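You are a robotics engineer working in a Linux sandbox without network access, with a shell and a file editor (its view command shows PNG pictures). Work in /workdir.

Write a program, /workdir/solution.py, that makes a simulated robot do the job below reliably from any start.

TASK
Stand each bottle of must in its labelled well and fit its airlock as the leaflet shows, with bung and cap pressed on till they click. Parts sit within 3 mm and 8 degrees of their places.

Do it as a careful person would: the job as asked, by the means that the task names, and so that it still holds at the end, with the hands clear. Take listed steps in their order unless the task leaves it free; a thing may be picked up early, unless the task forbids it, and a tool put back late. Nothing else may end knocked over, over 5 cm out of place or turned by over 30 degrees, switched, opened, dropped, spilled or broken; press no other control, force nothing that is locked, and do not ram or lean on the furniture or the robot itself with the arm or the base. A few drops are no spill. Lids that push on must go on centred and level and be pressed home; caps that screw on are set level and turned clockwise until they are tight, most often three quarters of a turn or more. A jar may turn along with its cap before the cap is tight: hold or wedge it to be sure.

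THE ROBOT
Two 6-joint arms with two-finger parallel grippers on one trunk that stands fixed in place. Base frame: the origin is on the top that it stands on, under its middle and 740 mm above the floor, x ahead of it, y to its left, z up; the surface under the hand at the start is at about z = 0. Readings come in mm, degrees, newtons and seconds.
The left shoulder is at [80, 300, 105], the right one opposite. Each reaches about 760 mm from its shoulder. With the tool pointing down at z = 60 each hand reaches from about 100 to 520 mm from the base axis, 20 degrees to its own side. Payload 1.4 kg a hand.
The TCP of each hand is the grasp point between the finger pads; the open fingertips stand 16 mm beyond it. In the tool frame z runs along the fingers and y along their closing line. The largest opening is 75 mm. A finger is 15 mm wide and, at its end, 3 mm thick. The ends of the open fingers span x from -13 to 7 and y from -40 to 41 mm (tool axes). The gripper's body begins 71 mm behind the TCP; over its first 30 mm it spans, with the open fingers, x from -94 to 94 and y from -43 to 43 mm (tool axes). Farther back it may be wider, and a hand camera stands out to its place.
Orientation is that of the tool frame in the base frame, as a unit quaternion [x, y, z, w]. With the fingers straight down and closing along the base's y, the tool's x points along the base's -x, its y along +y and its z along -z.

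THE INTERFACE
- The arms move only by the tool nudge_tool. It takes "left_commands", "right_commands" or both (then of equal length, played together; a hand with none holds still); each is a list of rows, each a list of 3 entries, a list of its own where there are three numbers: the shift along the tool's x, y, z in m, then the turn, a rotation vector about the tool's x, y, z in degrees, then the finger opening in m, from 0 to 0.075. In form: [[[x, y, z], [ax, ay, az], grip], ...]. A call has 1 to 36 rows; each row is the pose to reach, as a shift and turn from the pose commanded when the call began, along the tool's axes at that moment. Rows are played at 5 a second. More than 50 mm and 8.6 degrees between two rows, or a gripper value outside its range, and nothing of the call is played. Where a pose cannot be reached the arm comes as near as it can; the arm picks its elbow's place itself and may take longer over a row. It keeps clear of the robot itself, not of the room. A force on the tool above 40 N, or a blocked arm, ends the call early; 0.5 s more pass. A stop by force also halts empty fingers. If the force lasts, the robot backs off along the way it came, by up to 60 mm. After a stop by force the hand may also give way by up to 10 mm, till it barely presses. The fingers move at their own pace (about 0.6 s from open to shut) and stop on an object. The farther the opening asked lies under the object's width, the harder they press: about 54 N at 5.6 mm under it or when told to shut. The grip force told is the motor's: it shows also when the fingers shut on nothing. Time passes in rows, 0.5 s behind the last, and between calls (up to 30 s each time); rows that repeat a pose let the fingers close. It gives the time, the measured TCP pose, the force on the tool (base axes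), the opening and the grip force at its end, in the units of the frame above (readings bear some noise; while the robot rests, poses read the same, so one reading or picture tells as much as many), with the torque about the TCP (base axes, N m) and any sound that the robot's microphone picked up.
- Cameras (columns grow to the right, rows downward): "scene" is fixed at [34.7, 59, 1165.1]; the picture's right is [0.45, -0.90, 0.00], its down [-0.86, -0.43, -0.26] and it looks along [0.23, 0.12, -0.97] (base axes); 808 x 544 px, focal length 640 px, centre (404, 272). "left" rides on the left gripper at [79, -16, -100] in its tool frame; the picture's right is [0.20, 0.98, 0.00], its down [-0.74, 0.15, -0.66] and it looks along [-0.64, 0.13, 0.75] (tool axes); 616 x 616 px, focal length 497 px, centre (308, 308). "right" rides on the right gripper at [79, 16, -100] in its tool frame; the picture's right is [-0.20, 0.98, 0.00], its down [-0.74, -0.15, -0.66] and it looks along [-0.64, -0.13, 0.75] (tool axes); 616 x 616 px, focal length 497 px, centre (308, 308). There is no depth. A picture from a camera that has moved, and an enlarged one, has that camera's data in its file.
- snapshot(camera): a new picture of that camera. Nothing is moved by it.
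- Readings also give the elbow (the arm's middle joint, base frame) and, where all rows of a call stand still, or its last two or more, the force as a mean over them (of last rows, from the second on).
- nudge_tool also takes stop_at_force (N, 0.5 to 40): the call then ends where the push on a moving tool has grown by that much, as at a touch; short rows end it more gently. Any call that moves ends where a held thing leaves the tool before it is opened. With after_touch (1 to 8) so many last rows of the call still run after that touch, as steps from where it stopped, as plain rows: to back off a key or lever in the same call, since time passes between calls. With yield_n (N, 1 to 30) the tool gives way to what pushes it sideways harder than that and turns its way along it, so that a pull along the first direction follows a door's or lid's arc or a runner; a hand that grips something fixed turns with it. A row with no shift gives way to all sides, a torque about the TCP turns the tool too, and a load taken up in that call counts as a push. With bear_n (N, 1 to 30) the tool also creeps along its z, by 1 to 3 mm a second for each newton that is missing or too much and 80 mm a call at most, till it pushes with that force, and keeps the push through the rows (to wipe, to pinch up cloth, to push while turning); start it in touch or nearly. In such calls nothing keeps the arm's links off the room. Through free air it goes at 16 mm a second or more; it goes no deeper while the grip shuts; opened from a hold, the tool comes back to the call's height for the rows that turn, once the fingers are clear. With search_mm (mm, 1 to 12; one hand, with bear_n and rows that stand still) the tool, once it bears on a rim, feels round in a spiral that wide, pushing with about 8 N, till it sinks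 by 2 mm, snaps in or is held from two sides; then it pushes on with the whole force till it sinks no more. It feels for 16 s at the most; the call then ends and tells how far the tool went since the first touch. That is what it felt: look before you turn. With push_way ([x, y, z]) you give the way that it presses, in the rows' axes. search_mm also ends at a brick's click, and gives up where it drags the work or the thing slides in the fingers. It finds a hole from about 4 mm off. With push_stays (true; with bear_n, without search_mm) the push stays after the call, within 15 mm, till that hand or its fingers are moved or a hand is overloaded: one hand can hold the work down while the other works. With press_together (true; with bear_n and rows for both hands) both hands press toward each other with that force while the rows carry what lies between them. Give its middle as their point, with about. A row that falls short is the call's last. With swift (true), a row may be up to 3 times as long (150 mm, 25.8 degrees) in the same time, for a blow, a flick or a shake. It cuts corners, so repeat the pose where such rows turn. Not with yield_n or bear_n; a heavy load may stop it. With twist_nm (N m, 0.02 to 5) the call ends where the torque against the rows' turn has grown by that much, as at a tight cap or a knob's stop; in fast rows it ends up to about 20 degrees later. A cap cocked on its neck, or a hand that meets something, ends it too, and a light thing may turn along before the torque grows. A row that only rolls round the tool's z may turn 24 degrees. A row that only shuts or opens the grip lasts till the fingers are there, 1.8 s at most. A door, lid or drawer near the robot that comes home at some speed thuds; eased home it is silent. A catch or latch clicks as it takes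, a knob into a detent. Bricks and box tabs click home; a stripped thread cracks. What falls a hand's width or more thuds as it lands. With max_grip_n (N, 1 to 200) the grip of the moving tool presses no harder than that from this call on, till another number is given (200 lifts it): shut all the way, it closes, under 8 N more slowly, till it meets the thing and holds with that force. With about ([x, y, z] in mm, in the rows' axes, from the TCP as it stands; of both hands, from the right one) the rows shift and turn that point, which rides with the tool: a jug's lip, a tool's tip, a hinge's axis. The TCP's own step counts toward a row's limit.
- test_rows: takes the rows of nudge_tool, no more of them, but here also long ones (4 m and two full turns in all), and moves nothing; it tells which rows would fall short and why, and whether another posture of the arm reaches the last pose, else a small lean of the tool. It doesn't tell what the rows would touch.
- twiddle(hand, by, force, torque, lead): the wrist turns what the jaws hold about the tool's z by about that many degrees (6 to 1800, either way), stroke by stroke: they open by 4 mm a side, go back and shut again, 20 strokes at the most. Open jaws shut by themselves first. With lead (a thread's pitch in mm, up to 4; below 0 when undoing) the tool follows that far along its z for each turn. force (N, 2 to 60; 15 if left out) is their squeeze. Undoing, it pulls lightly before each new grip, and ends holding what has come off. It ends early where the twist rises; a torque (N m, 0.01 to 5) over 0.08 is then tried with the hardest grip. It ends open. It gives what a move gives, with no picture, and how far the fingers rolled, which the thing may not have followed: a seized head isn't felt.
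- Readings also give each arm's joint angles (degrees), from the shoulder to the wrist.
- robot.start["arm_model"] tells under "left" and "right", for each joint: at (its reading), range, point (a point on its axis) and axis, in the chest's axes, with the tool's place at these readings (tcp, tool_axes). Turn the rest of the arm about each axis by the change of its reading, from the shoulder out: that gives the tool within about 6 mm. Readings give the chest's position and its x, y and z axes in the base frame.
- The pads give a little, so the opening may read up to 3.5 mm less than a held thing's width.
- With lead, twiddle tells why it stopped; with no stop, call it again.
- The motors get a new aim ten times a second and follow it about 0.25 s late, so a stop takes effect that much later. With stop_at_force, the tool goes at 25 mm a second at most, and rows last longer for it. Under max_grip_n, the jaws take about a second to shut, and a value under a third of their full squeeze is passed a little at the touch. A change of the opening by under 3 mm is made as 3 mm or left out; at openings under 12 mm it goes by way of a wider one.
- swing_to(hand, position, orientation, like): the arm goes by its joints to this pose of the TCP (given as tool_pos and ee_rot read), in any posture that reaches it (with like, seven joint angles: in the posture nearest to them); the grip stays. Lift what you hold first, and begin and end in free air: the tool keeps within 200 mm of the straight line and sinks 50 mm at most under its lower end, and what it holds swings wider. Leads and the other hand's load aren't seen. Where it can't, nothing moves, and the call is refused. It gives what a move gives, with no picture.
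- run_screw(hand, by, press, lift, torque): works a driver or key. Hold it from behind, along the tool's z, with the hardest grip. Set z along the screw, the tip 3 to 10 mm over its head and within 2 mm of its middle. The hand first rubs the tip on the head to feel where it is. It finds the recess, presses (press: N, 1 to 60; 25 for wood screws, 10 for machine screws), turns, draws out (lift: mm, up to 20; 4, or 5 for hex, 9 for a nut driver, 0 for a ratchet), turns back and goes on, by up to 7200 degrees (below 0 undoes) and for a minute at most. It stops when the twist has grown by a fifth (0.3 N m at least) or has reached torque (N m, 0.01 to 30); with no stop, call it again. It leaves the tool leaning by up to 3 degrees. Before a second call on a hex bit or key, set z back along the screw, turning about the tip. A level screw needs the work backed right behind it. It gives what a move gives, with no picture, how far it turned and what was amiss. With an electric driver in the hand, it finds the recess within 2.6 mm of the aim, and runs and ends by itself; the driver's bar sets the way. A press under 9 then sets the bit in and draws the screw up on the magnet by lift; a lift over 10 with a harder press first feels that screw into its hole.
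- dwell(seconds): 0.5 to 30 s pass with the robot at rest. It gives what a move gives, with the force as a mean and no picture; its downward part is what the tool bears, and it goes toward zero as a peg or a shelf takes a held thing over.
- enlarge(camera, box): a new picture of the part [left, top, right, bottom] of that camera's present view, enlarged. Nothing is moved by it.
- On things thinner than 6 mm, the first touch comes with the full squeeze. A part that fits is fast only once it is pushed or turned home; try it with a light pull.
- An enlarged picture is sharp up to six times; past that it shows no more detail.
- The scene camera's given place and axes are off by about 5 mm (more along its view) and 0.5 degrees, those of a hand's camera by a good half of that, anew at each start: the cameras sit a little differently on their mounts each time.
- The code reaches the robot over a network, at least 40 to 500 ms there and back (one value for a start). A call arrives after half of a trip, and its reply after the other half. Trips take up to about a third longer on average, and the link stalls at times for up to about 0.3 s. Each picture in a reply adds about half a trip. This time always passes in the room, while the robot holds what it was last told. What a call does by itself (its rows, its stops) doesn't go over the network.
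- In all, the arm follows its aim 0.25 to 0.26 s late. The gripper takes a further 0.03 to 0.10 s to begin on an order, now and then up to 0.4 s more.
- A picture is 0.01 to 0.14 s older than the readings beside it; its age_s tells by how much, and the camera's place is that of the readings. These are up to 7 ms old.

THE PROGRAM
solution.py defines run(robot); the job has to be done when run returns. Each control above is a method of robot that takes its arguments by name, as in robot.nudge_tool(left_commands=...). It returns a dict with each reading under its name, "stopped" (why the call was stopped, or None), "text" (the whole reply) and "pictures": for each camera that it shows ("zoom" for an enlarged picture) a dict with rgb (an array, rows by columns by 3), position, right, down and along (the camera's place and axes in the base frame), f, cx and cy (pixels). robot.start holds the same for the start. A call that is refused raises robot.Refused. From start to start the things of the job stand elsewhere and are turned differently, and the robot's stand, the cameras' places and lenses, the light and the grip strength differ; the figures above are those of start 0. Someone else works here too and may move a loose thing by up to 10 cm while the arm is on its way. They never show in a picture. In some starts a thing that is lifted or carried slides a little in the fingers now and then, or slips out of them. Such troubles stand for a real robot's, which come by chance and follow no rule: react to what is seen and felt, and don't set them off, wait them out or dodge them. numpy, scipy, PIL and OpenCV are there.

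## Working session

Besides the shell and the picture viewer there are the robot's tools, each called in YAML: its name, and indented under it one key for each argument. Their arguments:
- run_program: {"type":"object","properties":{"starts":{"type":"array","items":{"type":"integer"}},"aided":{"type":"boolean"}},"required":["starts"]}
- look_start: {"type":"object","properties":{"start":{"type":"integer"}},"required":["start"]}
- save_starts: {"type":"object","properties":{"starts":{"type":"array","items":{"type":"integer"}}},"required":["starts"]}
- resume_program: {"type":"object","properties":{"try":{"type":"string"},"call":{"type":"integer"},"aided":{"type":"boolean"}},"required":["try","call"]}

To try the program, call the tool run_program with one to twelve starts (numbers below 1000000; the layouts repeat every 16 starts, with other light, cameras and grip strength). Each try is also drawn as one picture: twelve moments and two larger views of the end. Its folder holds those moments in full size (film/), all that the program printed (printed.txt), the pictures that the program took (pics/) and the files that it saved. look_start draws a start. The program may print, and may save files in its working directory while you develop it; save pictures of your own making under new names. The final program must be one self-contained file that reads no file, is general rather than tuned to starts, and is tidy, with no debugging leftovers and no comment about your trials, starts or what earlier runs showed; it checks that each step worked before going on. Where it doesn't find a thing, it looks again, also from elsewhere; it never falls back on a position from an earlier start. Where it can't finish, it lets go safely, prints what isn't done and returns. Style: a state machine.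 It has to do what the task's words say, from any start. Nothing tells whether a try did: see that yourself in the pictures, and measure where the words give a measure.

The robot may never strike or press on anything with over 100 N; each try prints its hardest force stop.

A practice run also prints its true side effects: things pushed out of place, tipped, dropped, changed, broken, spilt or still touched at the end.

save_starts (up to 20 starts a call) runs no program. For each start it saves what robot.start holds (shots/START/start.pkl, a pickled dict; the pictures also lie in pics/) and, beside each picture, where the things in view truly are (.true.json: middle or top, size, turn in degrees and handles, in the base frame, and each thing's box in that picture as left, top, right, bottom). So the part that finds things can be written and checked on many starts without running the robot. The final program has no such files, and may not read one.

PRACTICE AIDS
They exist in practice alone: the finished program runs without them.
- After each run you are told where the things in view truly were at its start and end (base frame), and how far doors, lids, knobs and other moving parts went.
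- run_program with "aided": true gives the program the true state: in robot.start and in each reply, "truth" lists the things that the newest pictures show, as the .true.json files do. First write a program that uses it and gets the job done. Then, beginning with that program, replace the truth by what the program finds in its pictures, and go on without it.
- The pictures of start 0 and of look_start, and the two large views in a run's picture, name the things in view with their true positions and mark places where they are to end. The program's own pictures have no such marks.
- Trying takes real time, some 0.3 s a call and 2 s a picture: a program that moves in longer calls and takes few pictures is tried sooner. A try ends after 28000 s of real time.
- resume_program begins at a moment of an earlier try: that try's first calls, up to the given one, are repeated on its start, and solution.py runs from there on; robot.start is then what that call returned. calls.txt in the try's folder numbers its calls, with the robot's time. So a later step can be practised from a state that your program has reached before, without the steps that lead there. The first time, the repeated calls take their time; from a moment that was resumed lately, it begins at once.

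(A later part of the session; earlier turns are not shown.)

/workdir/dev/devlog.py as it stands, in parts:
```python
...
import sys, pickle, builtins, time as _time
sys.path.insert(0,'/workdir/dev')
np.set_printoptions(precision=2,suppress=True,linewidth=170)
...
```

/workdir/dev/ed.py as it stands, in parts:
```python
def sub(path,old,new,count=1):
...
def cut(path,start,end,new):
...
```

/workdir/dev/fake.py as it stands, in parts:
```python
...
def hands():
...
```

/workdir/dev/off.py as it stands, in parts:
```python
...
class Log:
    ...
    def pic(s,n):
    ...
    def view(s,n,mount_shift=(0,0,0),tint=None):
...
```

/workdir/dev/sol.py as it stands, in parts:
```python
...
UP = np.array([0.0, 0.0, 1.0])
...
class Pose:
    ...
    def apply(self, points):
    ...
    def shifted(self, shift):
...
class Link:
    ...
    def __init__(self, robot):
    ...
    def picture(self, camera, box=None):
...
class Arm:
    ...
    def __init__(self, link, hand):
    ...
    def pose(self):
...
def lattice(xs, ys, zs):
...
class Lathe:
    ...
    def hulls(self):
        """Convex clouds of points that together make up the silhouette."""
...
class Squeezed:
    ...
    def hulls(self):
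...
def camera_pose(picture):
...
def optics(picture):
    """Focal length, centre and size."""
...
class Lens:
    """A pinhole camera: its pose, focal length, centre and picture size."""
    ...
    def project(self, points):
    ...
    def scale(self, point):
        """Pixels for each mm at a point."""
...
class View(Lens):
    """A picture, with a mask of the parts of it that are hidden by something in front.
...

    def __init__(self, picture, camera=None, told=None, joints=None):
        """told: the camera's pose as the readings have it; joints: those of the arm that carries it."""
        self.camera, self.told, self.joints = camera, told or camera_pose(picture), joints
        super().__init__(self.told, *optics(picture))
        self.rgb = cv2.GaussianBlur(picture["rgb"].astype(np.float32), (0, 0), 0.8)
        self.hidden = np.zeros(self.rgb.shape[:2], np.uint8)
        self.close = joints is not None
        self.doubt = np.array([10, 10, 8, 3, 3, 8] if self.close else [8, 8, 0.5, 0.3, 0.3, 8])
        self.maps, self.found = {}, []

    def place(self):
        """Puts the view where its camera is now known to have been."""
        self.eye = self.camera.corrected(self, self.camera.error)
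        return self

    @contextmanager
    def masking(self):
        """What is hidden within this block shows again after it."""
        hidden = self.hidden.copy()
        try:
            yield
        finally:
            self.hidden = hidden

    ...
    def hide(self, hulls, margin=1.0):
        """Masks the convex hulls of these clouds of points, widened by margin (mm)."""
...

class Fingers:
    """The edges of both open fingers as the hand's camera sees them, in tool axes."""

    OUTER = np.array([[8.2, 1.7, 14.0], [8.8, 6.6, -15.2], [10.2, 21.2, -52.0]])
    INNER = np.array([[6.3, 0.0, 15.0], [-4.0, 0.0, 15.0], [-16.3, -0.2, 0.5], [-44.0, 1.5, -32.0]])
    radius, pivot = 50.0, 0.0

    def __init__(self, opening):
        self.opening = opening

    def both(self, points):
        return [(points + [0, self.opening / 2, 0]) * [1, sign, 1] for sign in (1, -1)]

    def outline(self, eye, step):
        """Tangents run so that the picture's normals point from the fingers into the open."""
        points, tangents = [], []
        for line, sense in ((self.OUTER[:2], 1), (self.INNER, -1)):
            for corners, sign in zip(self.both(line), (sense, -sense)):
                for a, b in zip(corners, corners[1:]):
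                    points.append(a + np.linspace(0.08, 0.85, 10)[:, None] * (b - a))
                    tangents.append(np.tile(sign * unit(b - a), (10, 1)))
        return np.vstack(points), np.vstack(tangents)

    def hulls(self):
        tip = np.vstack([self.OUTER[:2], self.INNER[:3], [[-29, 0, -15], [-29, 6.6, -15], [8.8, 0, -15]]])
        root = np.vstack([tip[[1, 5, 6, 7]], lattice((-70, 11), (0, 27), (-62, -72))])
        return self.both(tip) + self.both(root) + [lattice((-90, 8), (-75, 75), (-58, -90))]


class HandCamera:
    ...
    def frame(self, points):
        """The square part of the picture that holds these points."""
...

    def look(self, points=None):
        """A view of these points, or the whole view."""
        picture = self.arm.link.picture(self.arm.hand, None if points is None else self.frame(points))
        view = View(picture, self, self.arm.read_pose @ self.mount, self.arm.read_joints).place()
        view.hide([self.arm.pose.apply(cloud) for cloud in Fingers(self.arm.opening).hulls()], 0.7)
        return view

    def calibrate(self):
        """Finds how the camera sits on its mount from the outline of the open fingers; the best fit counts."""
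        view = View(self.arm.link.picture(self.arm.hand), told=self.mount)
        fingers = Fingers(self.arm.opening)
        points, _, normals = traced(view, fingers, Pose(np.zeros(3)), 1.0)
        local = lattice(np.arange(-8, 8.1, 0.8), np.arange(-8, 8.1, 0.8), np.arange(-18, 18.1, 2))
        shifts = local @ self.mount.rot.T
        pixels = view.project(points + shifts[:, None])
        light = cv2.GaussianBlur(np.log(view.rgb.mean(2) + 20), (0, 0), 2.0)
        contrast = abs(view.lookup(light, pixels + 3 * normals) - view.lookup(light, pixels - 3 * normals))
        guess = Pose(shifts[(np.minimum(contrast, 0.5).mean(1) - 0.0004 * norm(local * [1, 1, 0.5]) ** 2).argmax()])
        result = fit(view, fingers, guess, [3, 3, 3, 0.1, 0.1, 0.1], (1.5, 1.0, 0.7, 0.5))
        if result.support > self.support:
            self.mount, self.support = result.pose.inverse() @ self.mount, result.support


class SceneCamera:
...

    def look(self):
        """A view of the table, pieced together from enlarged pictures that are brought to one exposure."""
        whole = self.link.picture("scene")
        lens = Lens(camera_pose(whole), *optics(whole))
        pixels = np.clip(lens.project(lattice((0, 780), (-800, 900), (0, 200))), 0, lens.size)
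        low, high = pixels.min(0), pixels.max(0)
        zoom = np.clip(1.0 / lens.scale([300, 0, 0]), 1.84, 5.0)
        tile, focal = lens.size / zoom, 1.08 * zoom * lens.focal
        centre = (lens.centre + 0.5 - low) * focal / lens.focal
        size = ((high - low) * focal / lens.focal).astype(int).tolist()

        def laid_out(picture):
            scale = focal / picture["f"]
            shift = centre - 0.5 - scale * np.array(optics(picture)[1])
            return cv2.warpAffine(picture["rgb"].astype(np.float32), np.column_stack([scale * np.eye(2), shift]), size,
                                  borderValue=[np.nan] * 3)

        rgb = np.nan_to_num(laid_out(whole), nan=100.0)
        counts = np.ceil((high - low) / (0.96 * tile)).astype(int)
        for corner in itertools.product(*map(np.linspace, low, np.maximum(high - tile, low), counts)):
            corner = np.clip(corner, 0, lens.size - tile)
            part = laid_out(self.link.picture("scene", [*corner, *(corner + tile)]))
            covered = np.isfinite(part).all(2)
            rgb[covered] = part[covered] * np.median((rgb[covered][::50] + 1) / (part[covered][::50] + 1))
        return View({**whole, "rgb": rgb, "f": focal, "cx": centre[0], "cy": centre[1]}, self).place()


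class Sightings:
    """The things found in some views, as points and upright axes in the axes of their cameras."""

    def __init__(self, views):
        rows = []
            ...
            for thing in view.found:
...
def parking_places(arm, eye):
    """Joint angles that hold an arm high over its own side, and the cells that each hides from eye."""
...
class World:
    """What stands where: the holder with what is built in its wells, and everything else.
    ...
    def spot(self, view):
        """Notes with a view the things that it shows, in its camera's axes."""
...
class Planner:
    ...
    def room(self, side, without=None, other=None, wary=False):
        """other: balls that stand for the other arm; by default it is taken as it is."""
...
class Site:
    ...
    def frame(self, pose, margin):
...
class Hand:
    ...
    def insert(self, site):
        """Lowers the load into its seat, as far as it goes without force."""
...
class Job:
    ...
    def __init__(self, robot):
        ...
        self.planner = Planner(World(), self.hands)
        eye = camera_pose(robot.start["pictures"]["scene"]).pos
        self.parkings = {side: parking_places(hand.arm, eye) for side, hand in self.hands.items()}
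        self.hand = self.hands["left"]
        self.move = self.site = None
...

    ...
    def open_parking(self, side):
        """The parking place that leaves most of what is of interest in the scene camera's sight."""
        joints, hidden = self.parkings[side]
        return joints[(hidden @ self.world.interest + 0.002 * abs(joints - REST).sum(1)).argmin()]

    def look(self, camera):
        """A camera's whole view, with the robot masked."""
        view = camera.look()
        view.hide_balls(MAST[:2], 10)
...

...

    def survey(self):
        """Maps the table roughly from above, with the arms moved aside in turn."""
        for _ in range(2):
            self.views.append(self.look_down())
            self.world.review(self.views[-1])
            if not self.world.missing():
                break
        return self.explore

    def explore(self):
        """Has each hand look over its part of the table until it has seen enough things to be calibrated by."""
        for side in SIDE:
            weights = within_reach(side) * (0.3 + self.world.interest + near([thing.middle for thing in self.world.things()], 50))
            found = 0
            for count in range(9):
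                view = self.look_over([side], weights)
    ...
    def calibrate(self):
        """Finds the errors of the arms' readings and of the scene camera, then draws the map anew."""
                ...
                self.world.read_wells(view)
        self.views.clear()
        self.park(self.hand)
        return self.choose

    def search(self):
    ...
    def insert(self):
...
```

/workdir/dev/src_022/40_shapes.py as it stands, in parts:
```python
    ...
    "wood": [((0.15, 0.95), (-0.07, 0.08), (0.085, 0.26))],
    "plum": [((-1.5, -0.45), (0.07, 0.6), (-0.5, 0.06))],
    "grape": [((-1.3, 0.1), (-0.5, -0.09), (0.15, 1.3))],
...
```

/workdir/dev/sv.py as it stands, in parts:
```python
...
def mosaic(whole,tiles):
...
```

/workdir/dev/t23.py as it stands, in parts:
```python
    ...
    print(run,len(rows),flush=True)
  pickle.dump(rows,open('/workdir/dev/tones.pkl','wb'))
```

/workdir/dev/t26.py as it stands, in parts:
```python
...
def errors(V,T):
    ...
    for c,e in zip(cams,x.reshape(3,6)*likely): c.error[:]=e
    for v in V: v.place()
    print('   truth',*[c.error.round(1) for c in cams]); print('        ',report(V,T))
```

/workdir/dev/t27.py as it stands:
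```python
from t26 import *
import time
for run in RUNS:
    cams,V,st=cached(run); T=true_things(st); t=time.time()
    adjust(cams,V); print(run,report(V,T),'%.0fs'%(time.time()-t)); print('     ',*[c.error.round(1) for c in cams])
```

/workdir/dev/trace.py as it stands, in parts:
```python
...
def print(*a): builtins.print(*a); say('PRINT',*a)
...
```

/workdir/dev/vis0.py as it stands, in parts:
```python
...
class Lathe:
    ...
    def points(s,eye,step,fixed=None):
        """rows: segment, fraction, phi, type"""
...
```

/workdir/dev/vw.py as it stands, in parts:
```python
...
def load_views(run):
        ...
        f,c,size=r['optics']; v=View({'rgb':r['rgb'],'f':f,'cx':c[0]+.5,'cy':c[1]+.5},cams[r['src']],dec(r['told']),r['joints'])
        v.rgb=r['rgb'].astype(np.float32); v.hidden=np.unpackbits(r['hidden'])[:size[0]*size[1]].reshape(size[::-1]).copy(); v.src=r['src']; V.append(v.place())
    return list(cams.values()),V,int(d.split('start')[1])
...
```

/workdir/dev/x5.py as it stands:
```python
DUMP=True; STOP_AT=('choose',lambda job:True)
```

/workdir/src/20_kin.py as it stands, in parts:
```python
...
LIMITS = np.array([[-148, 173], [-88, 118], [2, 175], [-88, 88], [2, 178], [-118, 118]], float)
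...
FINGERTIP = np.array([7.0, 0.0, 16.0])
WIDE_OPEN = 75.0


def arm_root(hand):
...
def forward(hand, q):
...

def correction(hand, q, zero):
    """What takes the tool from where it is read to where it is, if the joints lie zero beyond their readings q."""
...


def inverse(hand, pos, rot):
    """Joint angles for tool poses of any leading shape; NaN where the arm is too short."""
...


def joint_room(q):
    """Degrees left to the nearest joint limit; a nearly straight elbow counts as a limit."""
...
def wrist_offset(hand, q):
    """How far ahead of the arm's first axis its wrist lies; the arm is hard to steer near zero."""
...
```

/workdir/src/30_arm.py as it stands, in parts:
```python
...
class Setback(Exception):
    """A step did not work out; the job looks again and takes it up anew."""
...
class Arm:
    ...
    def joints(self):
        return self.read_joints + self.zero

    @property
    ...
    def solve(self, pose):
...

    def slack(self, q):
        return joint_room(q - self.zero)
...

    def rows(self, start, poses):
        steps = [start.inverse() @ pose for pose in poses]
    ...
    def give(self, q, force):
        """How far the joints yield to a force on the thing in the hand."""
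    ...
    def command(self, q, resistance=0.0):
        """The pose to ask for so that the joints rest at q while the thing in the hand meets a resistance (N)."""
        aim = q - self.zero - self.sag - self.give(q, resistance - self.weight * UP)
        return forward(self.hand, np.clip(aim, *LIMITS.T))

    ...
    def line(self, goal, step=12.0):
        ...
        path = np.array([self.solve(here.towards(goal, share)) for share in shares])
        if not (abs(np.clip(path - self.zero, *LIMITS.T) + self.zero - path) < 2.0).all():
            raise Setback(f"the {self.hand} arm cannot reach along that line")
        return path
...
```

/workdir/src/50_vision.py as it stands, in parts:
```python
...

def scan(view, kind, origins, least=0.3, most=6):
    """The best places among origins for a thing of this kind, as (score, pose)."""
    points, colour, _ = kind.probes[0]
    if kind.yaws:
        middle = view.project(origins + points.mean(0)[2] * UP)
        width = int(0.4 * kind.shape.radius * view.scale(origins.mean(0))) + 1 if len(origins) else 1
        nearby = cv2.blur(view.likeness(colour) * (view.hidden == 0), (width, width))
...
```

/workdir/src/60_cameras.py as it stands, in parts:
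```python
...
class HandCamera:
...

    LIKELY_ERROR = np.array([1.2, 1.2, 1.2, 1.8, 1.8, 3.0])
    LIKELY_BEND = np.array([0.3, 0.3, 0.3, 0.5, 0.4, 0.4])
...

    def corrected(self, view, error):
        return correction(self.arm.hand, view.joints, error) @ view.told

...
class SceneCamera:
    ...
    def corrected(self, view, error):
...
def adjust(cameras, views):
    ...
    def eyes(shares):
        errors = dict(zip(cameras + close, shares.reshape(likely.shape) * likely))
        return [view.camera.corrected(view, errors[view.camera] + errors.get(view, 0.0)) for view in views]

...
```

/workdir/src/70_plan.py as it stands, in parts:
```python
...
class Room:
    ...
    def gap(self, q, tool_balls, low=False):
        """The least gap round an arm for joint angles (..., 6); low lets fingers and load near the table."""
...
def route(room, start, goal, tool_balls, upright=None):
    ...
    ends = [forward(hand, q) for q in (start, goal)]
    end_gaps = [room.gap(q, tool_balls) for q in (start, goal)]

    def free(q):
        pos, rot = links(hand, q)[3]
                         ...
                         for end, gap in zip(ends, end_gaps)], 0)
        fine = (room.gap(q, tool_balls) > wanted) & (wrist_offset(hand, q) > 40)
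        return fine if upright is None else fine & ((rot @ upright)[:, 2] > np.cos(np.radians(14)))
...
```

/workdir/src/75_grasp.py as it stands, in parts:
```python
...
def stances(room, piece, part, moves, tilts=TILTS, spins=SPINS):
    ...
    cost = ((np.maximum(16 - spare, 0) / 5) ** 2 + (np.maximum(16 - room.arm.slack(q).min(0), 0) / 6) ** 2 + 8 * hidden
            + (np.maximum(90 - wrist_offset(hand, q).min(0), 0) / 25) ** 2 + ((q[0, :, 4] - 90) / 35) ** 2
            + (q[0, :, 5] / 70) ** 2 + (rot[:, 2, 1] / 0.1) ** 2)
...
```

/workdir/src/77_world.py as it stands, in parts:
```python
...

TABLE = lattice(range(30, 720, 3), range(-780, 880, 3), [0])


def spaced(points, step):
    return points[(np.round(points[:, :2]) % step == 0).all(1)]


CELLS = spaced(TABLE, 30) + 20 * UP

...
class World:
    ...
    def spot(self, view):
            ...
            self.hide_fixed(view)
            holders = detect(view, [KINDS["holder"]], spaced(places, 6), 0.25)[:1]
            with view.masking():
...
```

```bash
cd /workdir && cat > /tmp/e4.py <<'E'
import sys; sys.path.insert(0,'/workdir/dev')
from ed import *
cut('src/20_kin.py','def correction(','def inverse(','''def drift(hand, zero):
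    """How far joints that lie zero beyond their readings would put the tool off in the posture in which
    its place was taught. The readings make up for this much."""
    return forward(hand, TAUGHT + zero).pos - forward(hand, TAUGHT).pos


def correction(hand, q, zero, bend=0.0):
    """What takes the tool from where it is read to where it is, at the readings q."""
    return forward(hand, q + zero + bend).shifted(-drift(hand, zero)) @ forward(hand, q).inverse()


''')
sub('src/20_kin.py','WIDE_OPEN = 75.0\n','WIDE_OPEN = 75.0\nTAUGHT = np.array([0.0, 25.0, 75.0, 80.0, 90.0, 0.0])\n')
sub('src/60_cameras.py','''    def corrected(self, view, error):
        return correction(self.arm.hand, view.joints, error) @ view.told''','''    def corrected(self, view, error, bend=0.0):
        return correction(self.arm.hand, view.joints, error, bend) @ view.told''')
sub('src/60_cameras.py','''    def corrected(self, view, error):
        return view.told @''','''    def corrected(self, view, error, bend=0.0):
        return view.told @''')
sub('src/60_cameras.py','errors[view.camera] + errors.get(view, 0.0))','errors[view.camera], errors.get(view))')
sub('src/60_cameras.py','[1.2, 1.2, 1.2, 1.8, 1.8, 3.0]','[0.8, 1.0, 1.0, 2.5, 2.0, 3.0]')
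sub('src/30_arm.py','''        return self.read_joints + self.zero
''','''        q = self.solve(self.pose)
        return q if np.isfinite(q).all() else self.read_joints + self.zero
''')
cut('src/30_arm.py','    def slack(self, q):','    def rows(','''    def as_read(self, q):
        """The readings that go with true joint angles."""
        return self.solve(forward(self.hand, q).shifted(drift(self.hand, self.zero))) - self.zero

    def slack(self, q):
        return np.minimum(joint_room(q), joint_room(self.as_read(q)))

    def wrist_room(self, q):
        return np.nan_to_num(np.minimum(wrist_offset(self.hand, q), wrist_offset(self.hand, self.as_read(q))))

    def usable(self, q, slack=3.0):
        return (self.slack(q) > slack) & (self.wrist_room(q) > 48)

''')
sub('src/30_arm.py','''        aim = q - self.zero - self.sag - self.give(q, resistance - self.weight * UP)
''','''        aim = self.as_read(q) - self.sag - self.give(q, resistance - self.weight * UP)
        if np.isnan(aim).any():
            raise Setback(f"the {self.hand} arm cannot reach there")
''')
sub('src/30_arm.py','''        if not (abs(np.clip(path - self.zero, *LIMITS.T) + self.zero - path) < 2.0).all():
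''','''        if self.slack(path).min() < min(self.slack(self.joints), 0.0) - 3.0:
''')
sub('src/70_plan.py','''    end_gaps = [room.gap(q, tool_balls) for q in (start, goal)]
''','''    end_gaps = [room.gap(q, tool_balls) for q in (start, goal)]
    least_offset = min(room.arm.wrist_room(np.array([start, goal])).min() - 3, 40.0)
''')
sub('src/70_plan.py','(wrist_offset(hand, q) > 40)','(room.arm.wrist_room(q) > least_offset)')
sub('src/75_grasp.py','wrist_offset(hand, q).min(0)','room.arm.wrist_room(q).min(0)')
E
python3 /tmp/e4.py; python3 dev/build.py devlog.py trace.py x5.py; export OMP_NUM_THREADS=1 OPENBLAS_NUM_THREADS=1; python3 dev/t27.py
```

```text
029_start35  s n24 mean [ 1. -5.] sd [2.8 3.3] l n14 mean [ 2. -1.] sd [1.5 1.3] r n16 mean [ 0. -2.] sd [3.4 2.7] 7s
      [-0.6 -0.8  1.5  0.5 -0.2 -0. ] [0.3 0.5 0.4 2.5 1.3 2.3] [ 0.5  0.3  0.3  0.1 -1.2 -1.8]
030_start164  s n23 mean [ 0. -0.] sd [0.8 0.7] l n10 mean [-0. -2.] sd [1.1 2.1] r n14 mean [-0. -2.] sd [0.8 1.3] 3s
      [ 0.1 -0.3 -6.4  0.2  0.   0. ] [-0.6 -0.   0.2  0.1 -2.3 -0.1] [-0.3  0.3 -0.5 -2.  -2.7  6.8]
031_start131  s n19 mean [7. 7.] sd [1.5 2.9] l n17 mean [ 2. -3.] sd [0.6 2. ] r n15 mean [ 2. -3.] sd [2.2 2.3] 4s
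      [-0.5  1.5 -2.2 -0.1  0.   0.1] [0.5 0.3 0.1 2.8 1.2 2.2] [ 0.  -0.4  0.3  0.6 -1.3 -2.6]
032_start110  s n20 mean [ 3. -2.] sd [1.  1.6] l n5 mean [ 4. -1.] sd [0.9 0.9] r n13 mean [ 3. -2.] sd [1.1 2.3] 7s
      [-1.8  0.2 -5.3  0.  -0.4 -0. ] [ 0.1 -0.   0.4  2.3 -0.4  3.1] [ 0.1 -0.   0.4  4.3 -0.8 -2.9]
032_start117  s n19 mean [ 3. -3.] sd [1.7 1. ] l n14 mean [ 2. -2.] sd [0.9 2.9] r n15 mean [ 2. -1.] sd [1.3 1.7] 5s
      [ 0.5 -0.4  3.7 -0.   0.1  0. ] [ 0.3  0.2 -0.7 -2.4  1.9 -1.3] [ 0.2 -0.1 -0.4 -6.6  0.5 -2. ]
032_start129  s n21 mean [1. 0.] sd [0.5 0.3] l n15 mean [ 1. -1.] sd [1.  1.3] r n15 mean [ 0. -0.] sd [0.8 1.8] 3s
      [ 0.3 -0.5 -6.8  0.2  0.2  0.1] [-0.3 -0.2 -0.   1.1 -1.3  2.7] [-0.5 -0.3 -0.2 -2.9  0.5  2.3]
```

```bash
cd /workdir && cat > /tmp/e5.py <<'E'
import sys; sys.path.insert(0,'/workdir/dev')
from ed import *
sub('src/60_cameras.py','[0.8, 1.0, 1.0, 2.5, 2.0, 3.0]','[0.6, 0.6, 0.6, 3.0, 2.5, 3.0]')
sub('src/60_cameras.py','class Fingers:','''def mosaic(link, camera, whole, low, high, scale, boxes):
    """The part of a whole picture between the pixels low and high, magnified by scale and overlaid with enlarged
    pictures of the boxes. These are sharper and better exposed; they are brought to one brightness."""
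    focal, centre = scale * whole["f"], scale * (np.array([whole["cx"], whole["cy"]]) - low)
    size = (scale * (np.array(high) - low)).astype(int).tolist()

    def laid_out(picture):
        share = focal / picture["f"]
        shift = centre - 0.5 - share * np.array(optics(picture)[1])
        return cv2.warpAffine(picture["rgb"].astype(np.float32), np.column_stack([share * np.eye(2), shift]), size,
                              borderValue=[np.nan] * 3)

    rgb = np.nan_to_num(laid_out(whole), nan=100.0)
    for box in boxes:
        part = laid_out(link.picture(camera, box))
        covered = np.isfinite(part).all(2)
        rgb[covered] = part[covered] * np.median((rgb[covered][::50] + 1) / (part[covered][::50] + 1))
    return {**whole, "rgb": rgb, "f": focal, "cx": centre[0], "cy": centre[1]}


class Fingers:''')
cut('src/60_cameras.py','    def look(self, points=None):','    def calibrate(self):','''    def view(self, picture):
        view = View(picture, self, self.arm.read_pose @ self.mount, self.arm.read_joints)
        view.hide([self.arm.pose.apply(cloud) for cloud in Fingers(self.arm.opening).hulls()], 0.7)
        return view

    def look(self, points=None):
        """A view of these points, or the whole view."""
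        return self.view(self.arm.link.picture(self.arm.hand, None if points is None else self.frame(points)))

    def survey(self):
        """The whole view, with the part beyond the fingers taken apart so that they do not set its exposure."""
        link, size = self.arm.link, np.array(self.optics[2])
        side = int(0.52 * size[0])
        boxes = [0, 0, side, side], [size[0] - side, 0, size[0], side]
        return self.view(mosaic(link, self.arm.hand, link.picture(self.arm.hand), (0, 0), size * [1, 0.8], 1.4, boxes))

''')
cut('src/60_cameras.py','''    def look(self):
        """A view of the table, pieced''','class Sightings','''    def survey(self):
        """A view of the table with about a pixel for each mm."""
        whole = self.link.picture("scene")
        lens = Lens(camera_pose(whole), *optics(whole))
        pixels = np.clip(lens.project(lattice((0, 780), (-800, 900), (0, 200))), 0, lens.size)
        low, high = pixels.min(0), pixels.max(0)
        zoom = np.clip(1.0 / lens.scale([300, 0, 0]), 1.84, 5.0)
        tile = lens.size / zoom
        counts = np.ceil((high - low) / (0.96 * tile)).astype(int)
        corners = np.clip(list(itertools.product(*map(np.linspace, low, np.maximum(high - tile, low), counts))),
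                          0, lens.size - tile)
        return View(mosaic(self.link, "scene", whole, low, high, 1.08 * zoom, np.hstack([corners, corners + tile])), self)


''')
cut('src/50_vision.py','    def __init__(self, picture, camera=None','        self.rgb = ','''    def __init__(self, picture, camera=None, told=None, joints=None):
        """told: the camera's pose as the readings have it; joints: the readings of the arm that carries it."""
        self.camera, self.told, self.joints = camera, told or camera_pose(picture), joints
        super().__init__(camera.corrected(self, camera.error) if camera else self.told, *optics(picture))
''')
cut('src/50_vision.py','    def place(self):','    @contextmanager','')
sub('src/90_job.py','view = camera.look()','view = camera.survey()')
sub('src/90_job.py','''        eye = camera_pose(robot.start["pictures"]["scene"]).pos
        self.parkings = {side: parking_places(hand.arm, eye) for side, hand in self.hands.items()}
''','''        self.overhead = camera_pose(robot.start["pictures"]["scene"]).pos
''')
sub('src/90_job.py','joints, hidden = self.parkings[side]','joints, hidden = parking_places(self.hands[side].arm, self.overhead)')
sub('src/90_job.py','''        self.views.clear()
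''','''        self.views.clear()
        for side, hand in self.hands.items():
            hand.parking = self.open_parking(side)
''')
s=open('/workdir/dev/vw.py').read().replace('V.append(v.place())','V.append(v)'); open('/workdir/dev/vw.py','w').write(s)
for f in ('t23.py','t26.py'):
    s=open('/workdir/dev/'+f).read().replace('for v in V: v.place()','for v in V: v.eye=v.camera.corrected(v,v.camera.error)'); open('/workdir/dev/'+f,'w').write(s)
E
python3 /tmp/e5.py; rm runs/*/err.pkl; python3 dev/build.py devlog.py trace.py x5.py; export OMP_NUM_THREADS=1 OPENBLAS_NUM_THREADS=1; grep -n "place()" src/*.py; cat > dev/t33.py <<'E'
from fake import *
import tracemalloc,vw
cams,V,st=vw.load_views('031'); W=World()
tracemalloc.start()
import sol
def wrap_(name):
    f=getattr(sol,name)
    def g(*a,**k):
        tracemalloc.reset_peak(); b=tracemalloc.get_traced_memory()[0]; r=f(*a,**k); print(name,a[1].name,len(a[2]),b>>20,tracemalloc.get_traced_memory()[1]>>20); return r
    setattr(sol,name,g)
wrap_('scan'); W.spot(V[0])
E
python3 dev/t33.py
```

```text
scan leaflet 2068 3 48
scan holder 30648 23 54
scan rack 30648 33 47
scan plum 122631 31 72
scan grape 122631 42 77
scan quince 122631 50 86
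scan bung 122631 59 94
scan cup 122631 68 102
scan bell 122631 73 107
scan cap 122631 78 112
scan cup 122631 82 196
```

```bash
cd /workdir && cat > /tmp/e6.py <<'E'
import sys; sys.path.insert(0,'/workdir/dev')
from ed import *
sub('src/77_world.py','''def spaced(points, step):
    return points[(np.round(points[:, :2]) % step == 0).all(1)]


''','')
sub('src/77_world.py','range(-780, 880, 3), [0])\n\n\n','range(-780, 880, 3), [0])\n')
sub('src/50_vision.py','def scan(view','''def spaced(points, step):
    return points[(np.round(points[:, :2]) % step == 0).all(1)]


def scan(view''')
sub('src/50_vision.py','''    if kind.yaws:
        middle''','''    if kind.yaws:
        origins = spaced(origins, 6)
        middle''')
sub('src/77_world.py','spaced(places, 6)','places',2)
sub('src/40_shapes.py','"plum": [((-1.5, -0.45), (0.07, 0.6), (-0.5, 0.06))]','"plum": [((-1.5, -0.4), (0.08, 0.6), (-0.5, -0.02))]')
E
python3 /tmp/e6.py; python3 dev/build.py devlog.py trace.py x5.py; export OMP_NUM_THREADS=1 OPENBLAS_NUM_THREADS=1; python3 dev/t22.py 031
```

```text
imports 104
parking peak MB 32 kept 0 0.0s rss 108 max 138
viewpoints peak MB 9 kept 0 0.1s rss 116 max 138
route peak MB 15 kept 0 0.1s rss 124 max 138
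choose peak MB 40 kept 0 2.8s rss 109 max 156
relays peak MB 3 kept 0 4.0s rss 111 max 156
load peak MB 115 kept 75 0.2s rss 225 max 224
[(853, 1359, 3), (853, 1359, 3)] 12
spot scene peak MB 111 kept 1 4.7s rss 222 max 306
spot hand peak MB 47 kept 0 2.1s rss 249 max 306
spot all peak MB 112 kept 6 22.2s rss 250 max 311
adjust peak MB 1 kept 0 14.2s rss 251 max 311
```

run_program:
  starts: [35]

```text
start 35: the program ran to its end; ended at 171 s after 73 calls; force stops 0; side effects: none; picture: runs/033_start35/film.png
truly, at the start (base frame, mm): bottle holder middle [210.0, -116.0, 19.0], turned -176.0 degrees; plum must bottle middle [419.0, 28.0, 71.0], turned 172.0 degrees; airlock cup middle [307.0, -572.0, 32.0], turned -57.0 degrees; airlock bell middle [294.0, -285.0, 17.0], turned -17.0 degrees; grape must bottle middle [108.0, 68.0, 71.0], turned -48.0 degrees; airlock cup middle [397.0, -226.0, 32.0], turned 5.0 degrees; airlock bell middle [489.0, -302.0, 17.0], turned 69.0 degrees; quince must bottle middle [439.0, -107.0, 71.0], turned 8.0 degrees; airlock cup middle [135.0, -582.0, 32.0], turned 118.0 degrees; airlock bell middle [334.0, -413.0, 17.0], turned 142.0 degrees; rubber bung middle [163.0, -264.0, 14.0], turned -72.0 degrees; airlock cap middle [336.0, -225.0, 12.0], turned -70.0 degrees; rubber bung middle [518.0, 245.0, 14.0], turned -54.0 degrees; airlock cap middle [323.0, -714.0, 12.0], turned 101.0 degrees; rubber bung middle [445.0, 163.0, 14.0], turned 65.0 degrees; airlock cap middle [311.0, -352.0, 12.0], turned 93.0 degrees
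truly, at the end (base frame, mm): bottle holder middle [210.0, -116.0, 19.0], turned -176.0 degrees; plum must bottle middle [419.0, 28.0, 71.0], turned 172.0 degrees; airlock cup middle [307.0, -572.0, 32.0], turned -57.0 degrees; airlock bell middle [294.0, -285.0, 17.0], turned -17.0 degrees; grape must bottle middle [108.0, 68.0, 71.0], turned -48.0 degrees; airlock cup middle [397.0, -226.0, 32.0], turned 5.0 degrees; airlock bell middle [489.0, -302.0, 17.0], turned 69.0 degrees; quince must bottle middle [439.0, -107.0, 71.0], turned 8.0 degrees; airlock cup middle [135.0, -582.0, 32.0], turned 118.0 degrees; airlock bell middle [334.0, -413.0, 17.0], turned 142.0 degrees; rubber bung middle [163.0, -264.0, 14.0], turned -72.0 degrees; airlock cap middle [336.0, -225.0, 12.0], turned -70.0 degrees; airlock cap middle [323.0, -714.0, 12.0], turned 101.0 degrees; airlock cap middle [311.0, -352.0, 12.0], turned 93.0 degrees
```

```bash
cd /workdir && export OMP_NUM_THREADS=1 OPENBLAS_NUM_THREADS=1; grep -v "wells {}" runs/033_start35/dev.txt | cut -c1-400; python3 dev/vw.py 033 1
```

```text
[2] STATE prepare t=0
[4]   calib 0.975 [  82.9   -14.92 -100.94]
[7]   calib 0.7375 [ 80.42  16.04 -96.75]
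[9]   calib 0.8625 [ 80.33  16.06 -97.56]
[9] STATE survey t=18
[16]   map + leaflet(623,-203)0.39 rack(405,-573)0.79 plum(390,-34)0.34 grape(83,-1)0.21 bung(133,-327)0.74 cup(277,-624)0.60 cup(109,-632)0.58 cup(360,-293)0.55 bell(260,-348)0.95 bell(301,-472)0.95 bell(452,-366)0.50 cap(295,-762)0.90 cap(278,-413)0.80 cap(301,-292)0.79 -  missing ['grape', 'quince', 'bung', 'holder']
[24]   map + leaflet(635,-215)0.39 bung(469,153)0.65 bung(400,77)0.62 - leaflet(623,-203) missing ['grape', 'quince', 'holder']
[24] STATE explore t=29
[72] STATE calibrate t=138
[72]   ADJUST [-0.5 -0.7  1.   0.5 -0.2  0.2] [ 0.4  0.3 -0.1  2.7  1.1  2.8] [ 0.9 -0.3  0.   0.4 -0.8 -1.2] [16, 20, 3, 3, 4, 4, 3, 3, 4, 5, 8, 1, 5]
[72]   ADJUST [-0.5 -0.7  1.2  0.5 -0.2  0.2] [0.2 0.4 0.1 2.6 1.4 2.5] [ 0.8 -0.4  0.1  0.2 -1.  -1.2] [17, 19, 3, 3, 4, 4, 2, 1, 4, 5, 8, 2, 5]
[72]     fit HOLDER s0.96 v0.62 at [ 214.7 -120.9   39.2] lean [0.1 0. ] moved 12.1 0.1
[72]     fit HOLDER s0.96 v0.50 at [ 208.3 -118.5   39.1] lean [0.  0.6] moved 6.7 0.6
[72]     fit HOLDER s0.00 v0.00 at [ 202.7 -121.9   38. ] lean [0. 0.] moved 0.0 0.0
[72]     fit HOLDER s0.00 v0.00 at [ 202.7 -121.9   38. ] lean [0. 0.] moved 0.0 0.0
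[72]     fit HOLDER s0.94 v0.20 at [ 211.7 -116.3   34. ] lean [-0.  0.] moved 11.4 0.1
[72]     fit HOLDER s0.99 v0.76 at [ 211.8 -121.    38. ] lean [-0.2  0.1] moved 9.1 0.3
[72]     fit HOLDER s0.00 v0.00 at [ 202.7 -121.9   38. ] lean [0. 0.] moved 0.0 0.0
[72]     fit HOLDER s0.98 v0.87 at [ 213.9 -120.4   38.5] lean [0.3 0.1] moved 11.3 0.3
[72]   wells {'plum': 96.0, 'grape': 0.0, 'quince': -96.0}
[73] STATE choose t=170
```

View /workdir/v/a.png

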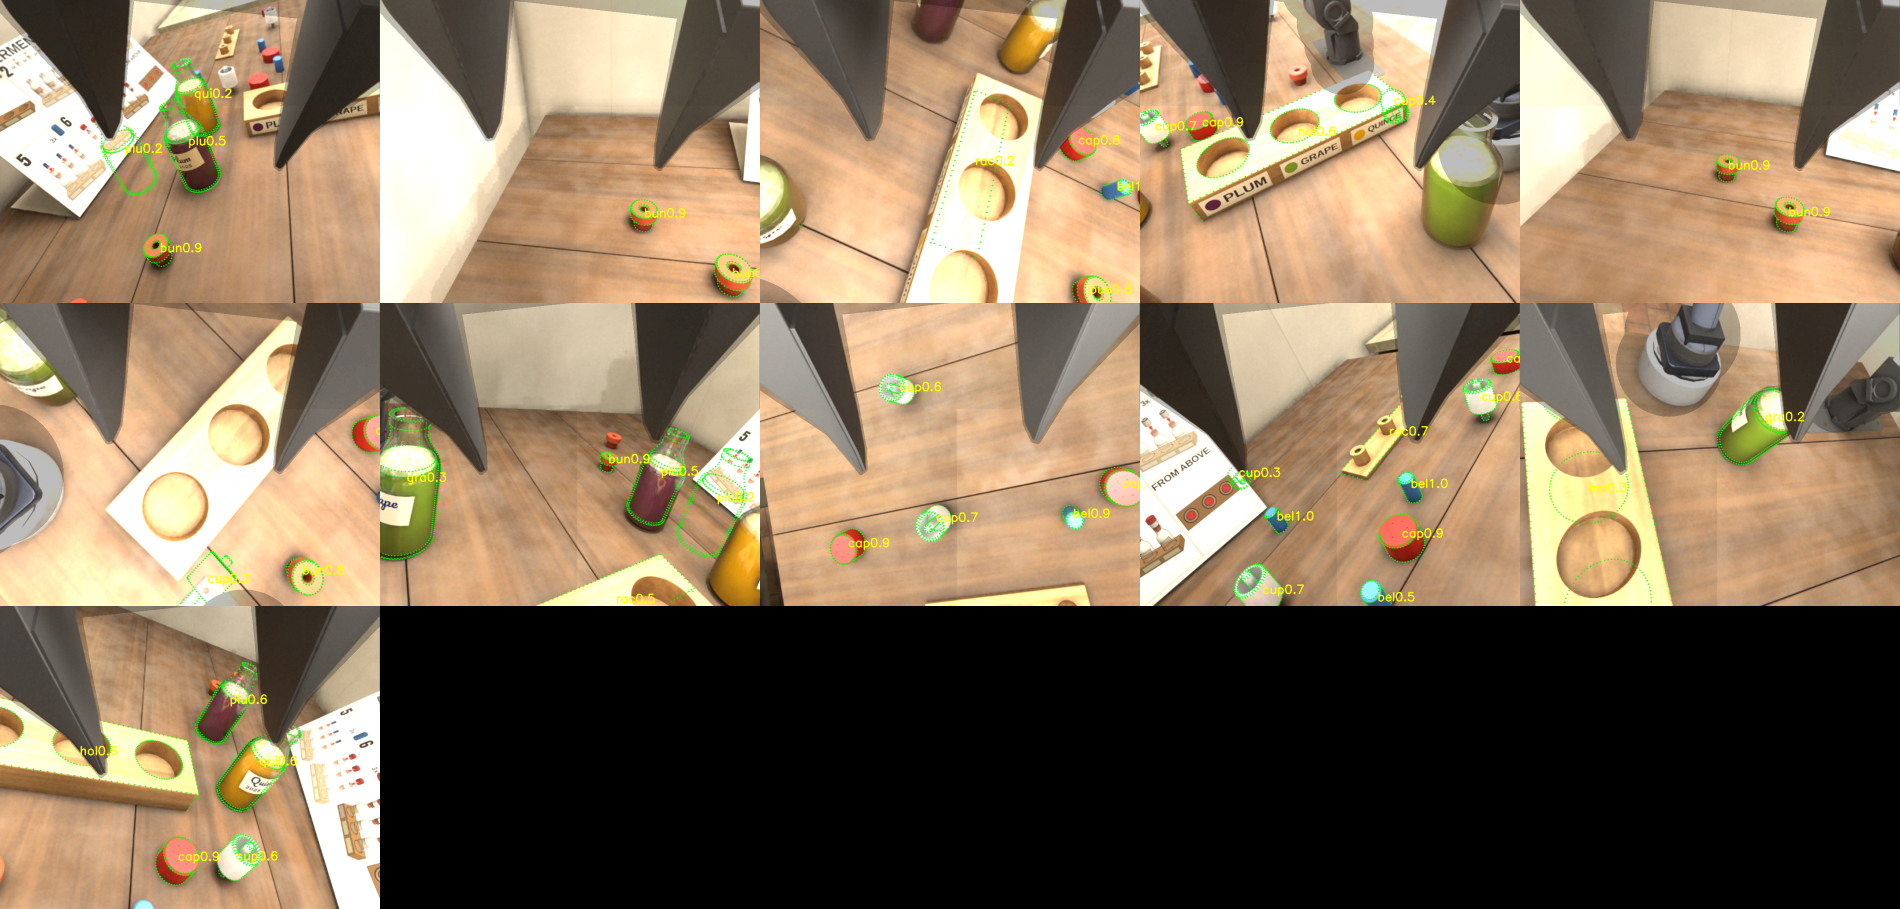

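```bash
cd /workdir && export OMP_NUM_THREADS=1 OPENBLAS_NUM_THREADS=1; mkdir -p oldviews; for d in runs/029_* runs/030_start164 runs/031_* runs/032_*; do [ -f $d/views.pkl ] && mv $d/views.pkl $d/views_old.pkl; done; rmdir oldviews; python3 dev/t23.py; python3 dev/t24.py | grep -E "hand|t35"; python3 - <<'E'
import sys; sys.path.insert(0,'/workdir/dev')
from off import *
L=Log('033')
for n,(c,k,r) in L.L.items():
    if c in('snapshot','enlarge') and 24<n<50:
        p=L.pic(n); g=p['rgb'].astype(float); y=g.mean(2)
        print(n,k['camera'],k.get('box'),'mean %.0f med %.0f'%(y.mean(),np.median(y)),'clipped R %.2f'%(g[...,0]>250).mean())
E
```

```text
033_start35 123
bell    blue         hand  n  4 like [0.92 0.98 1.  ] [-0.42 -0.39 -0.33  0.07  0.36] [-0.7  -0.67 -0.64 -0.57 -0.51] [-0.56 -0.55 -0.54 -0.5  -0.47]
bung    orange       hand  n  9 like [0.4 1.  1. ] [0.13 0.17 0.21 0.35 0.39] [0.08 0.4  0.54 0.57 0.58] [-0.04  0.11  0.13  0.15  0.17]
bung    red          hand  n  9 like [0.67 1.   1.  ] [-0.23  0.04  0.18  0.33  0.38] [0.23 0.42 0.55 0.57 0.61] [0.01 0.12 0.14 0.16 0.17]
cap     red          hand  n  8 like [1. 1. 1.] [-0.96 -0.82 -0.04  0.2   0.3 ] [0.5  0.72 0.89 0.95 1.01] [-0.15 -0.13 -0.05  0.1   0.12]
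cap     scarlet      hand  n  8 like [1. 1. 1.] [0.06 0.11 0.15 0.29 0.36] [0.39 0.42 0.7  0.88 0.95] [-0.16 -0.16 -0.15 -0.1  -0.09]
cup     grey         hand  n  6 like [1. 1. 1.] [0.23 0.27 0.39 0.47 0.48] [-0.22 -0.21 -0.2  -0.16 -0.14] [-0.21 -0.19 -0.16 -0.14 -0.13]
cup     white        hand  n  6 like [1. 1. 1.] [0.53 0.63 0.74 0.9  1.  ] [-0.23 -0.23 -0.22 -0.21 -0.21] [-0.26 -0.25 -0.23 -0.22 -0.22]
grape   grape        hand  n  2 like [0.92 0.92 0.93] [-0.41 -0.41 -0.39 -0.38 -0.37] [-0.29 -0.29 -0.28 -0.27 -0.27] [0.61 0.62 0.63 0.64 0.65]
grape   grape foam   hand  n  2 like [0.18 0.28 0.4 ] [0.43 0.46 0.55 0.64 0.68] [-0.23 -0.23 -0.23 -0.23 -0.22] [0.   0.01 0.02 0.03 0.04]
holder  wood         hand  n  4 like [0.32 0.62 0.83] [0.47 0.48 0.52 0.6  0.65] [-0.12 -0.07 -0.    0.    0.  ] [0.08 0.1  0.14 0.14 0.15]
plum    plum         hand  n  3 like [0.68 0.71 0.75] [-0.86 -0.81 -0.7  -0.66 -0.65] [0.23 0.23 0.24 0.27 0.28] [-0.24 -0.23 -0.22 -0.14 -0.11]
plum    plum foam    hand  n  3 like [0.71 0.79 0.89] [0.45 0.47 0.51 0.52 0.52] [-0.14 -0.14 -0.14 -0.13 -0.13] [-0.12 -0.12 -0.11 -0.11 -0.1 ]
quince  quince       hand  n  2 like [0.85 0.88 0.92] [-0.49 -0.48 -0.44 -0.4  -0.39] [0.1  0.1  0.11 0.12 0.12] [0.8  0.81 0.85 0.88 0.9 ]
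quince  quince foam  hand  n  2 like [0.04 0.13 0.23] [0.5  0.51 0.53 0.54 0.55] [-0.14 -0.14 -0.12 -0.11 -0.1 ] [0.05 0.05 0.06 0.06 0.06]
rack    wood         hand  n  1 like [0.87 0.87 0.87] [0.51 0.51 0.51 0.51 0.51] [0.01 0.01 0.01 0.01 0.01] [0.2 0.2 0.2 0.2 0.2]
033_start35 False 54 median [ 8.  -0.6 -2.6] xy err [ 8.1 10.5] | 033_start35 True 69 median [ 3.4 -3.7  0.5] xy err [6.1 7.4] | 
[('t35', 5, array([359., 282., 198.], dtype=float32), array([195., 153., 119.], dtype=float32)), ('t35', 7, array([358., 297., 205.], dtype=float32), array([217., 169., 129.], dtype=float32)), ('t35', 11, array([278., 219., 150.], dtype=float32), array([159., 126.,  94.], dtype=float32)), ('t35', 12, array([319., 252., 162.], dtype=float32), array([152., 119.,  88.], dtype=float32))]
27 left None mean 114 med 116 clipped R 0.01
28 left [0, 0, 320, 320] mean 87 med 92 clipped R 0.00
29 left [296, 0, 616, 320] mean 100 med 83 clipped R 0.00
31 left None mean 145 med 140 clipped R 0.10
32 left [0, 0, 320, 320] mean 83 med 82 clipped R 0.00
33 left [296, 0, 616, 320] mean 100 med 98 clipped R 0.00
35 left None mean 141 med 136 clipped R 0.12
36 left [0, 0, 320, 320] mean 122 med 113 clipped R 0.05
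37 left [296, 0, 616, 320] mean 108 med 102 clipped R 0.04
39 left None mean 132 med 141 clipped R 0.01
40 left [0, 0, 320, 320] mean 97 med 95 clipped R 0.01
41 left [296, 0, 616, 320] mean 102 med 97 clipped R 0.01
43 left None mean 133 med 131 clipped R 0.01
44 left [0, 0, 320, 320] mean 99 med 96 clipped R 0.00
45 left [296, 0, 616, 320] mean 92 med 83 clipped R 0.00
47 left None mean 151 med 149 clipped R 0.17
48 left [0, 0, 320, 320] mean 134 med 128 clipped R 0.16
49 left [296, 0, 616, 320] mean 128 med 122 clipped R 0.07
```

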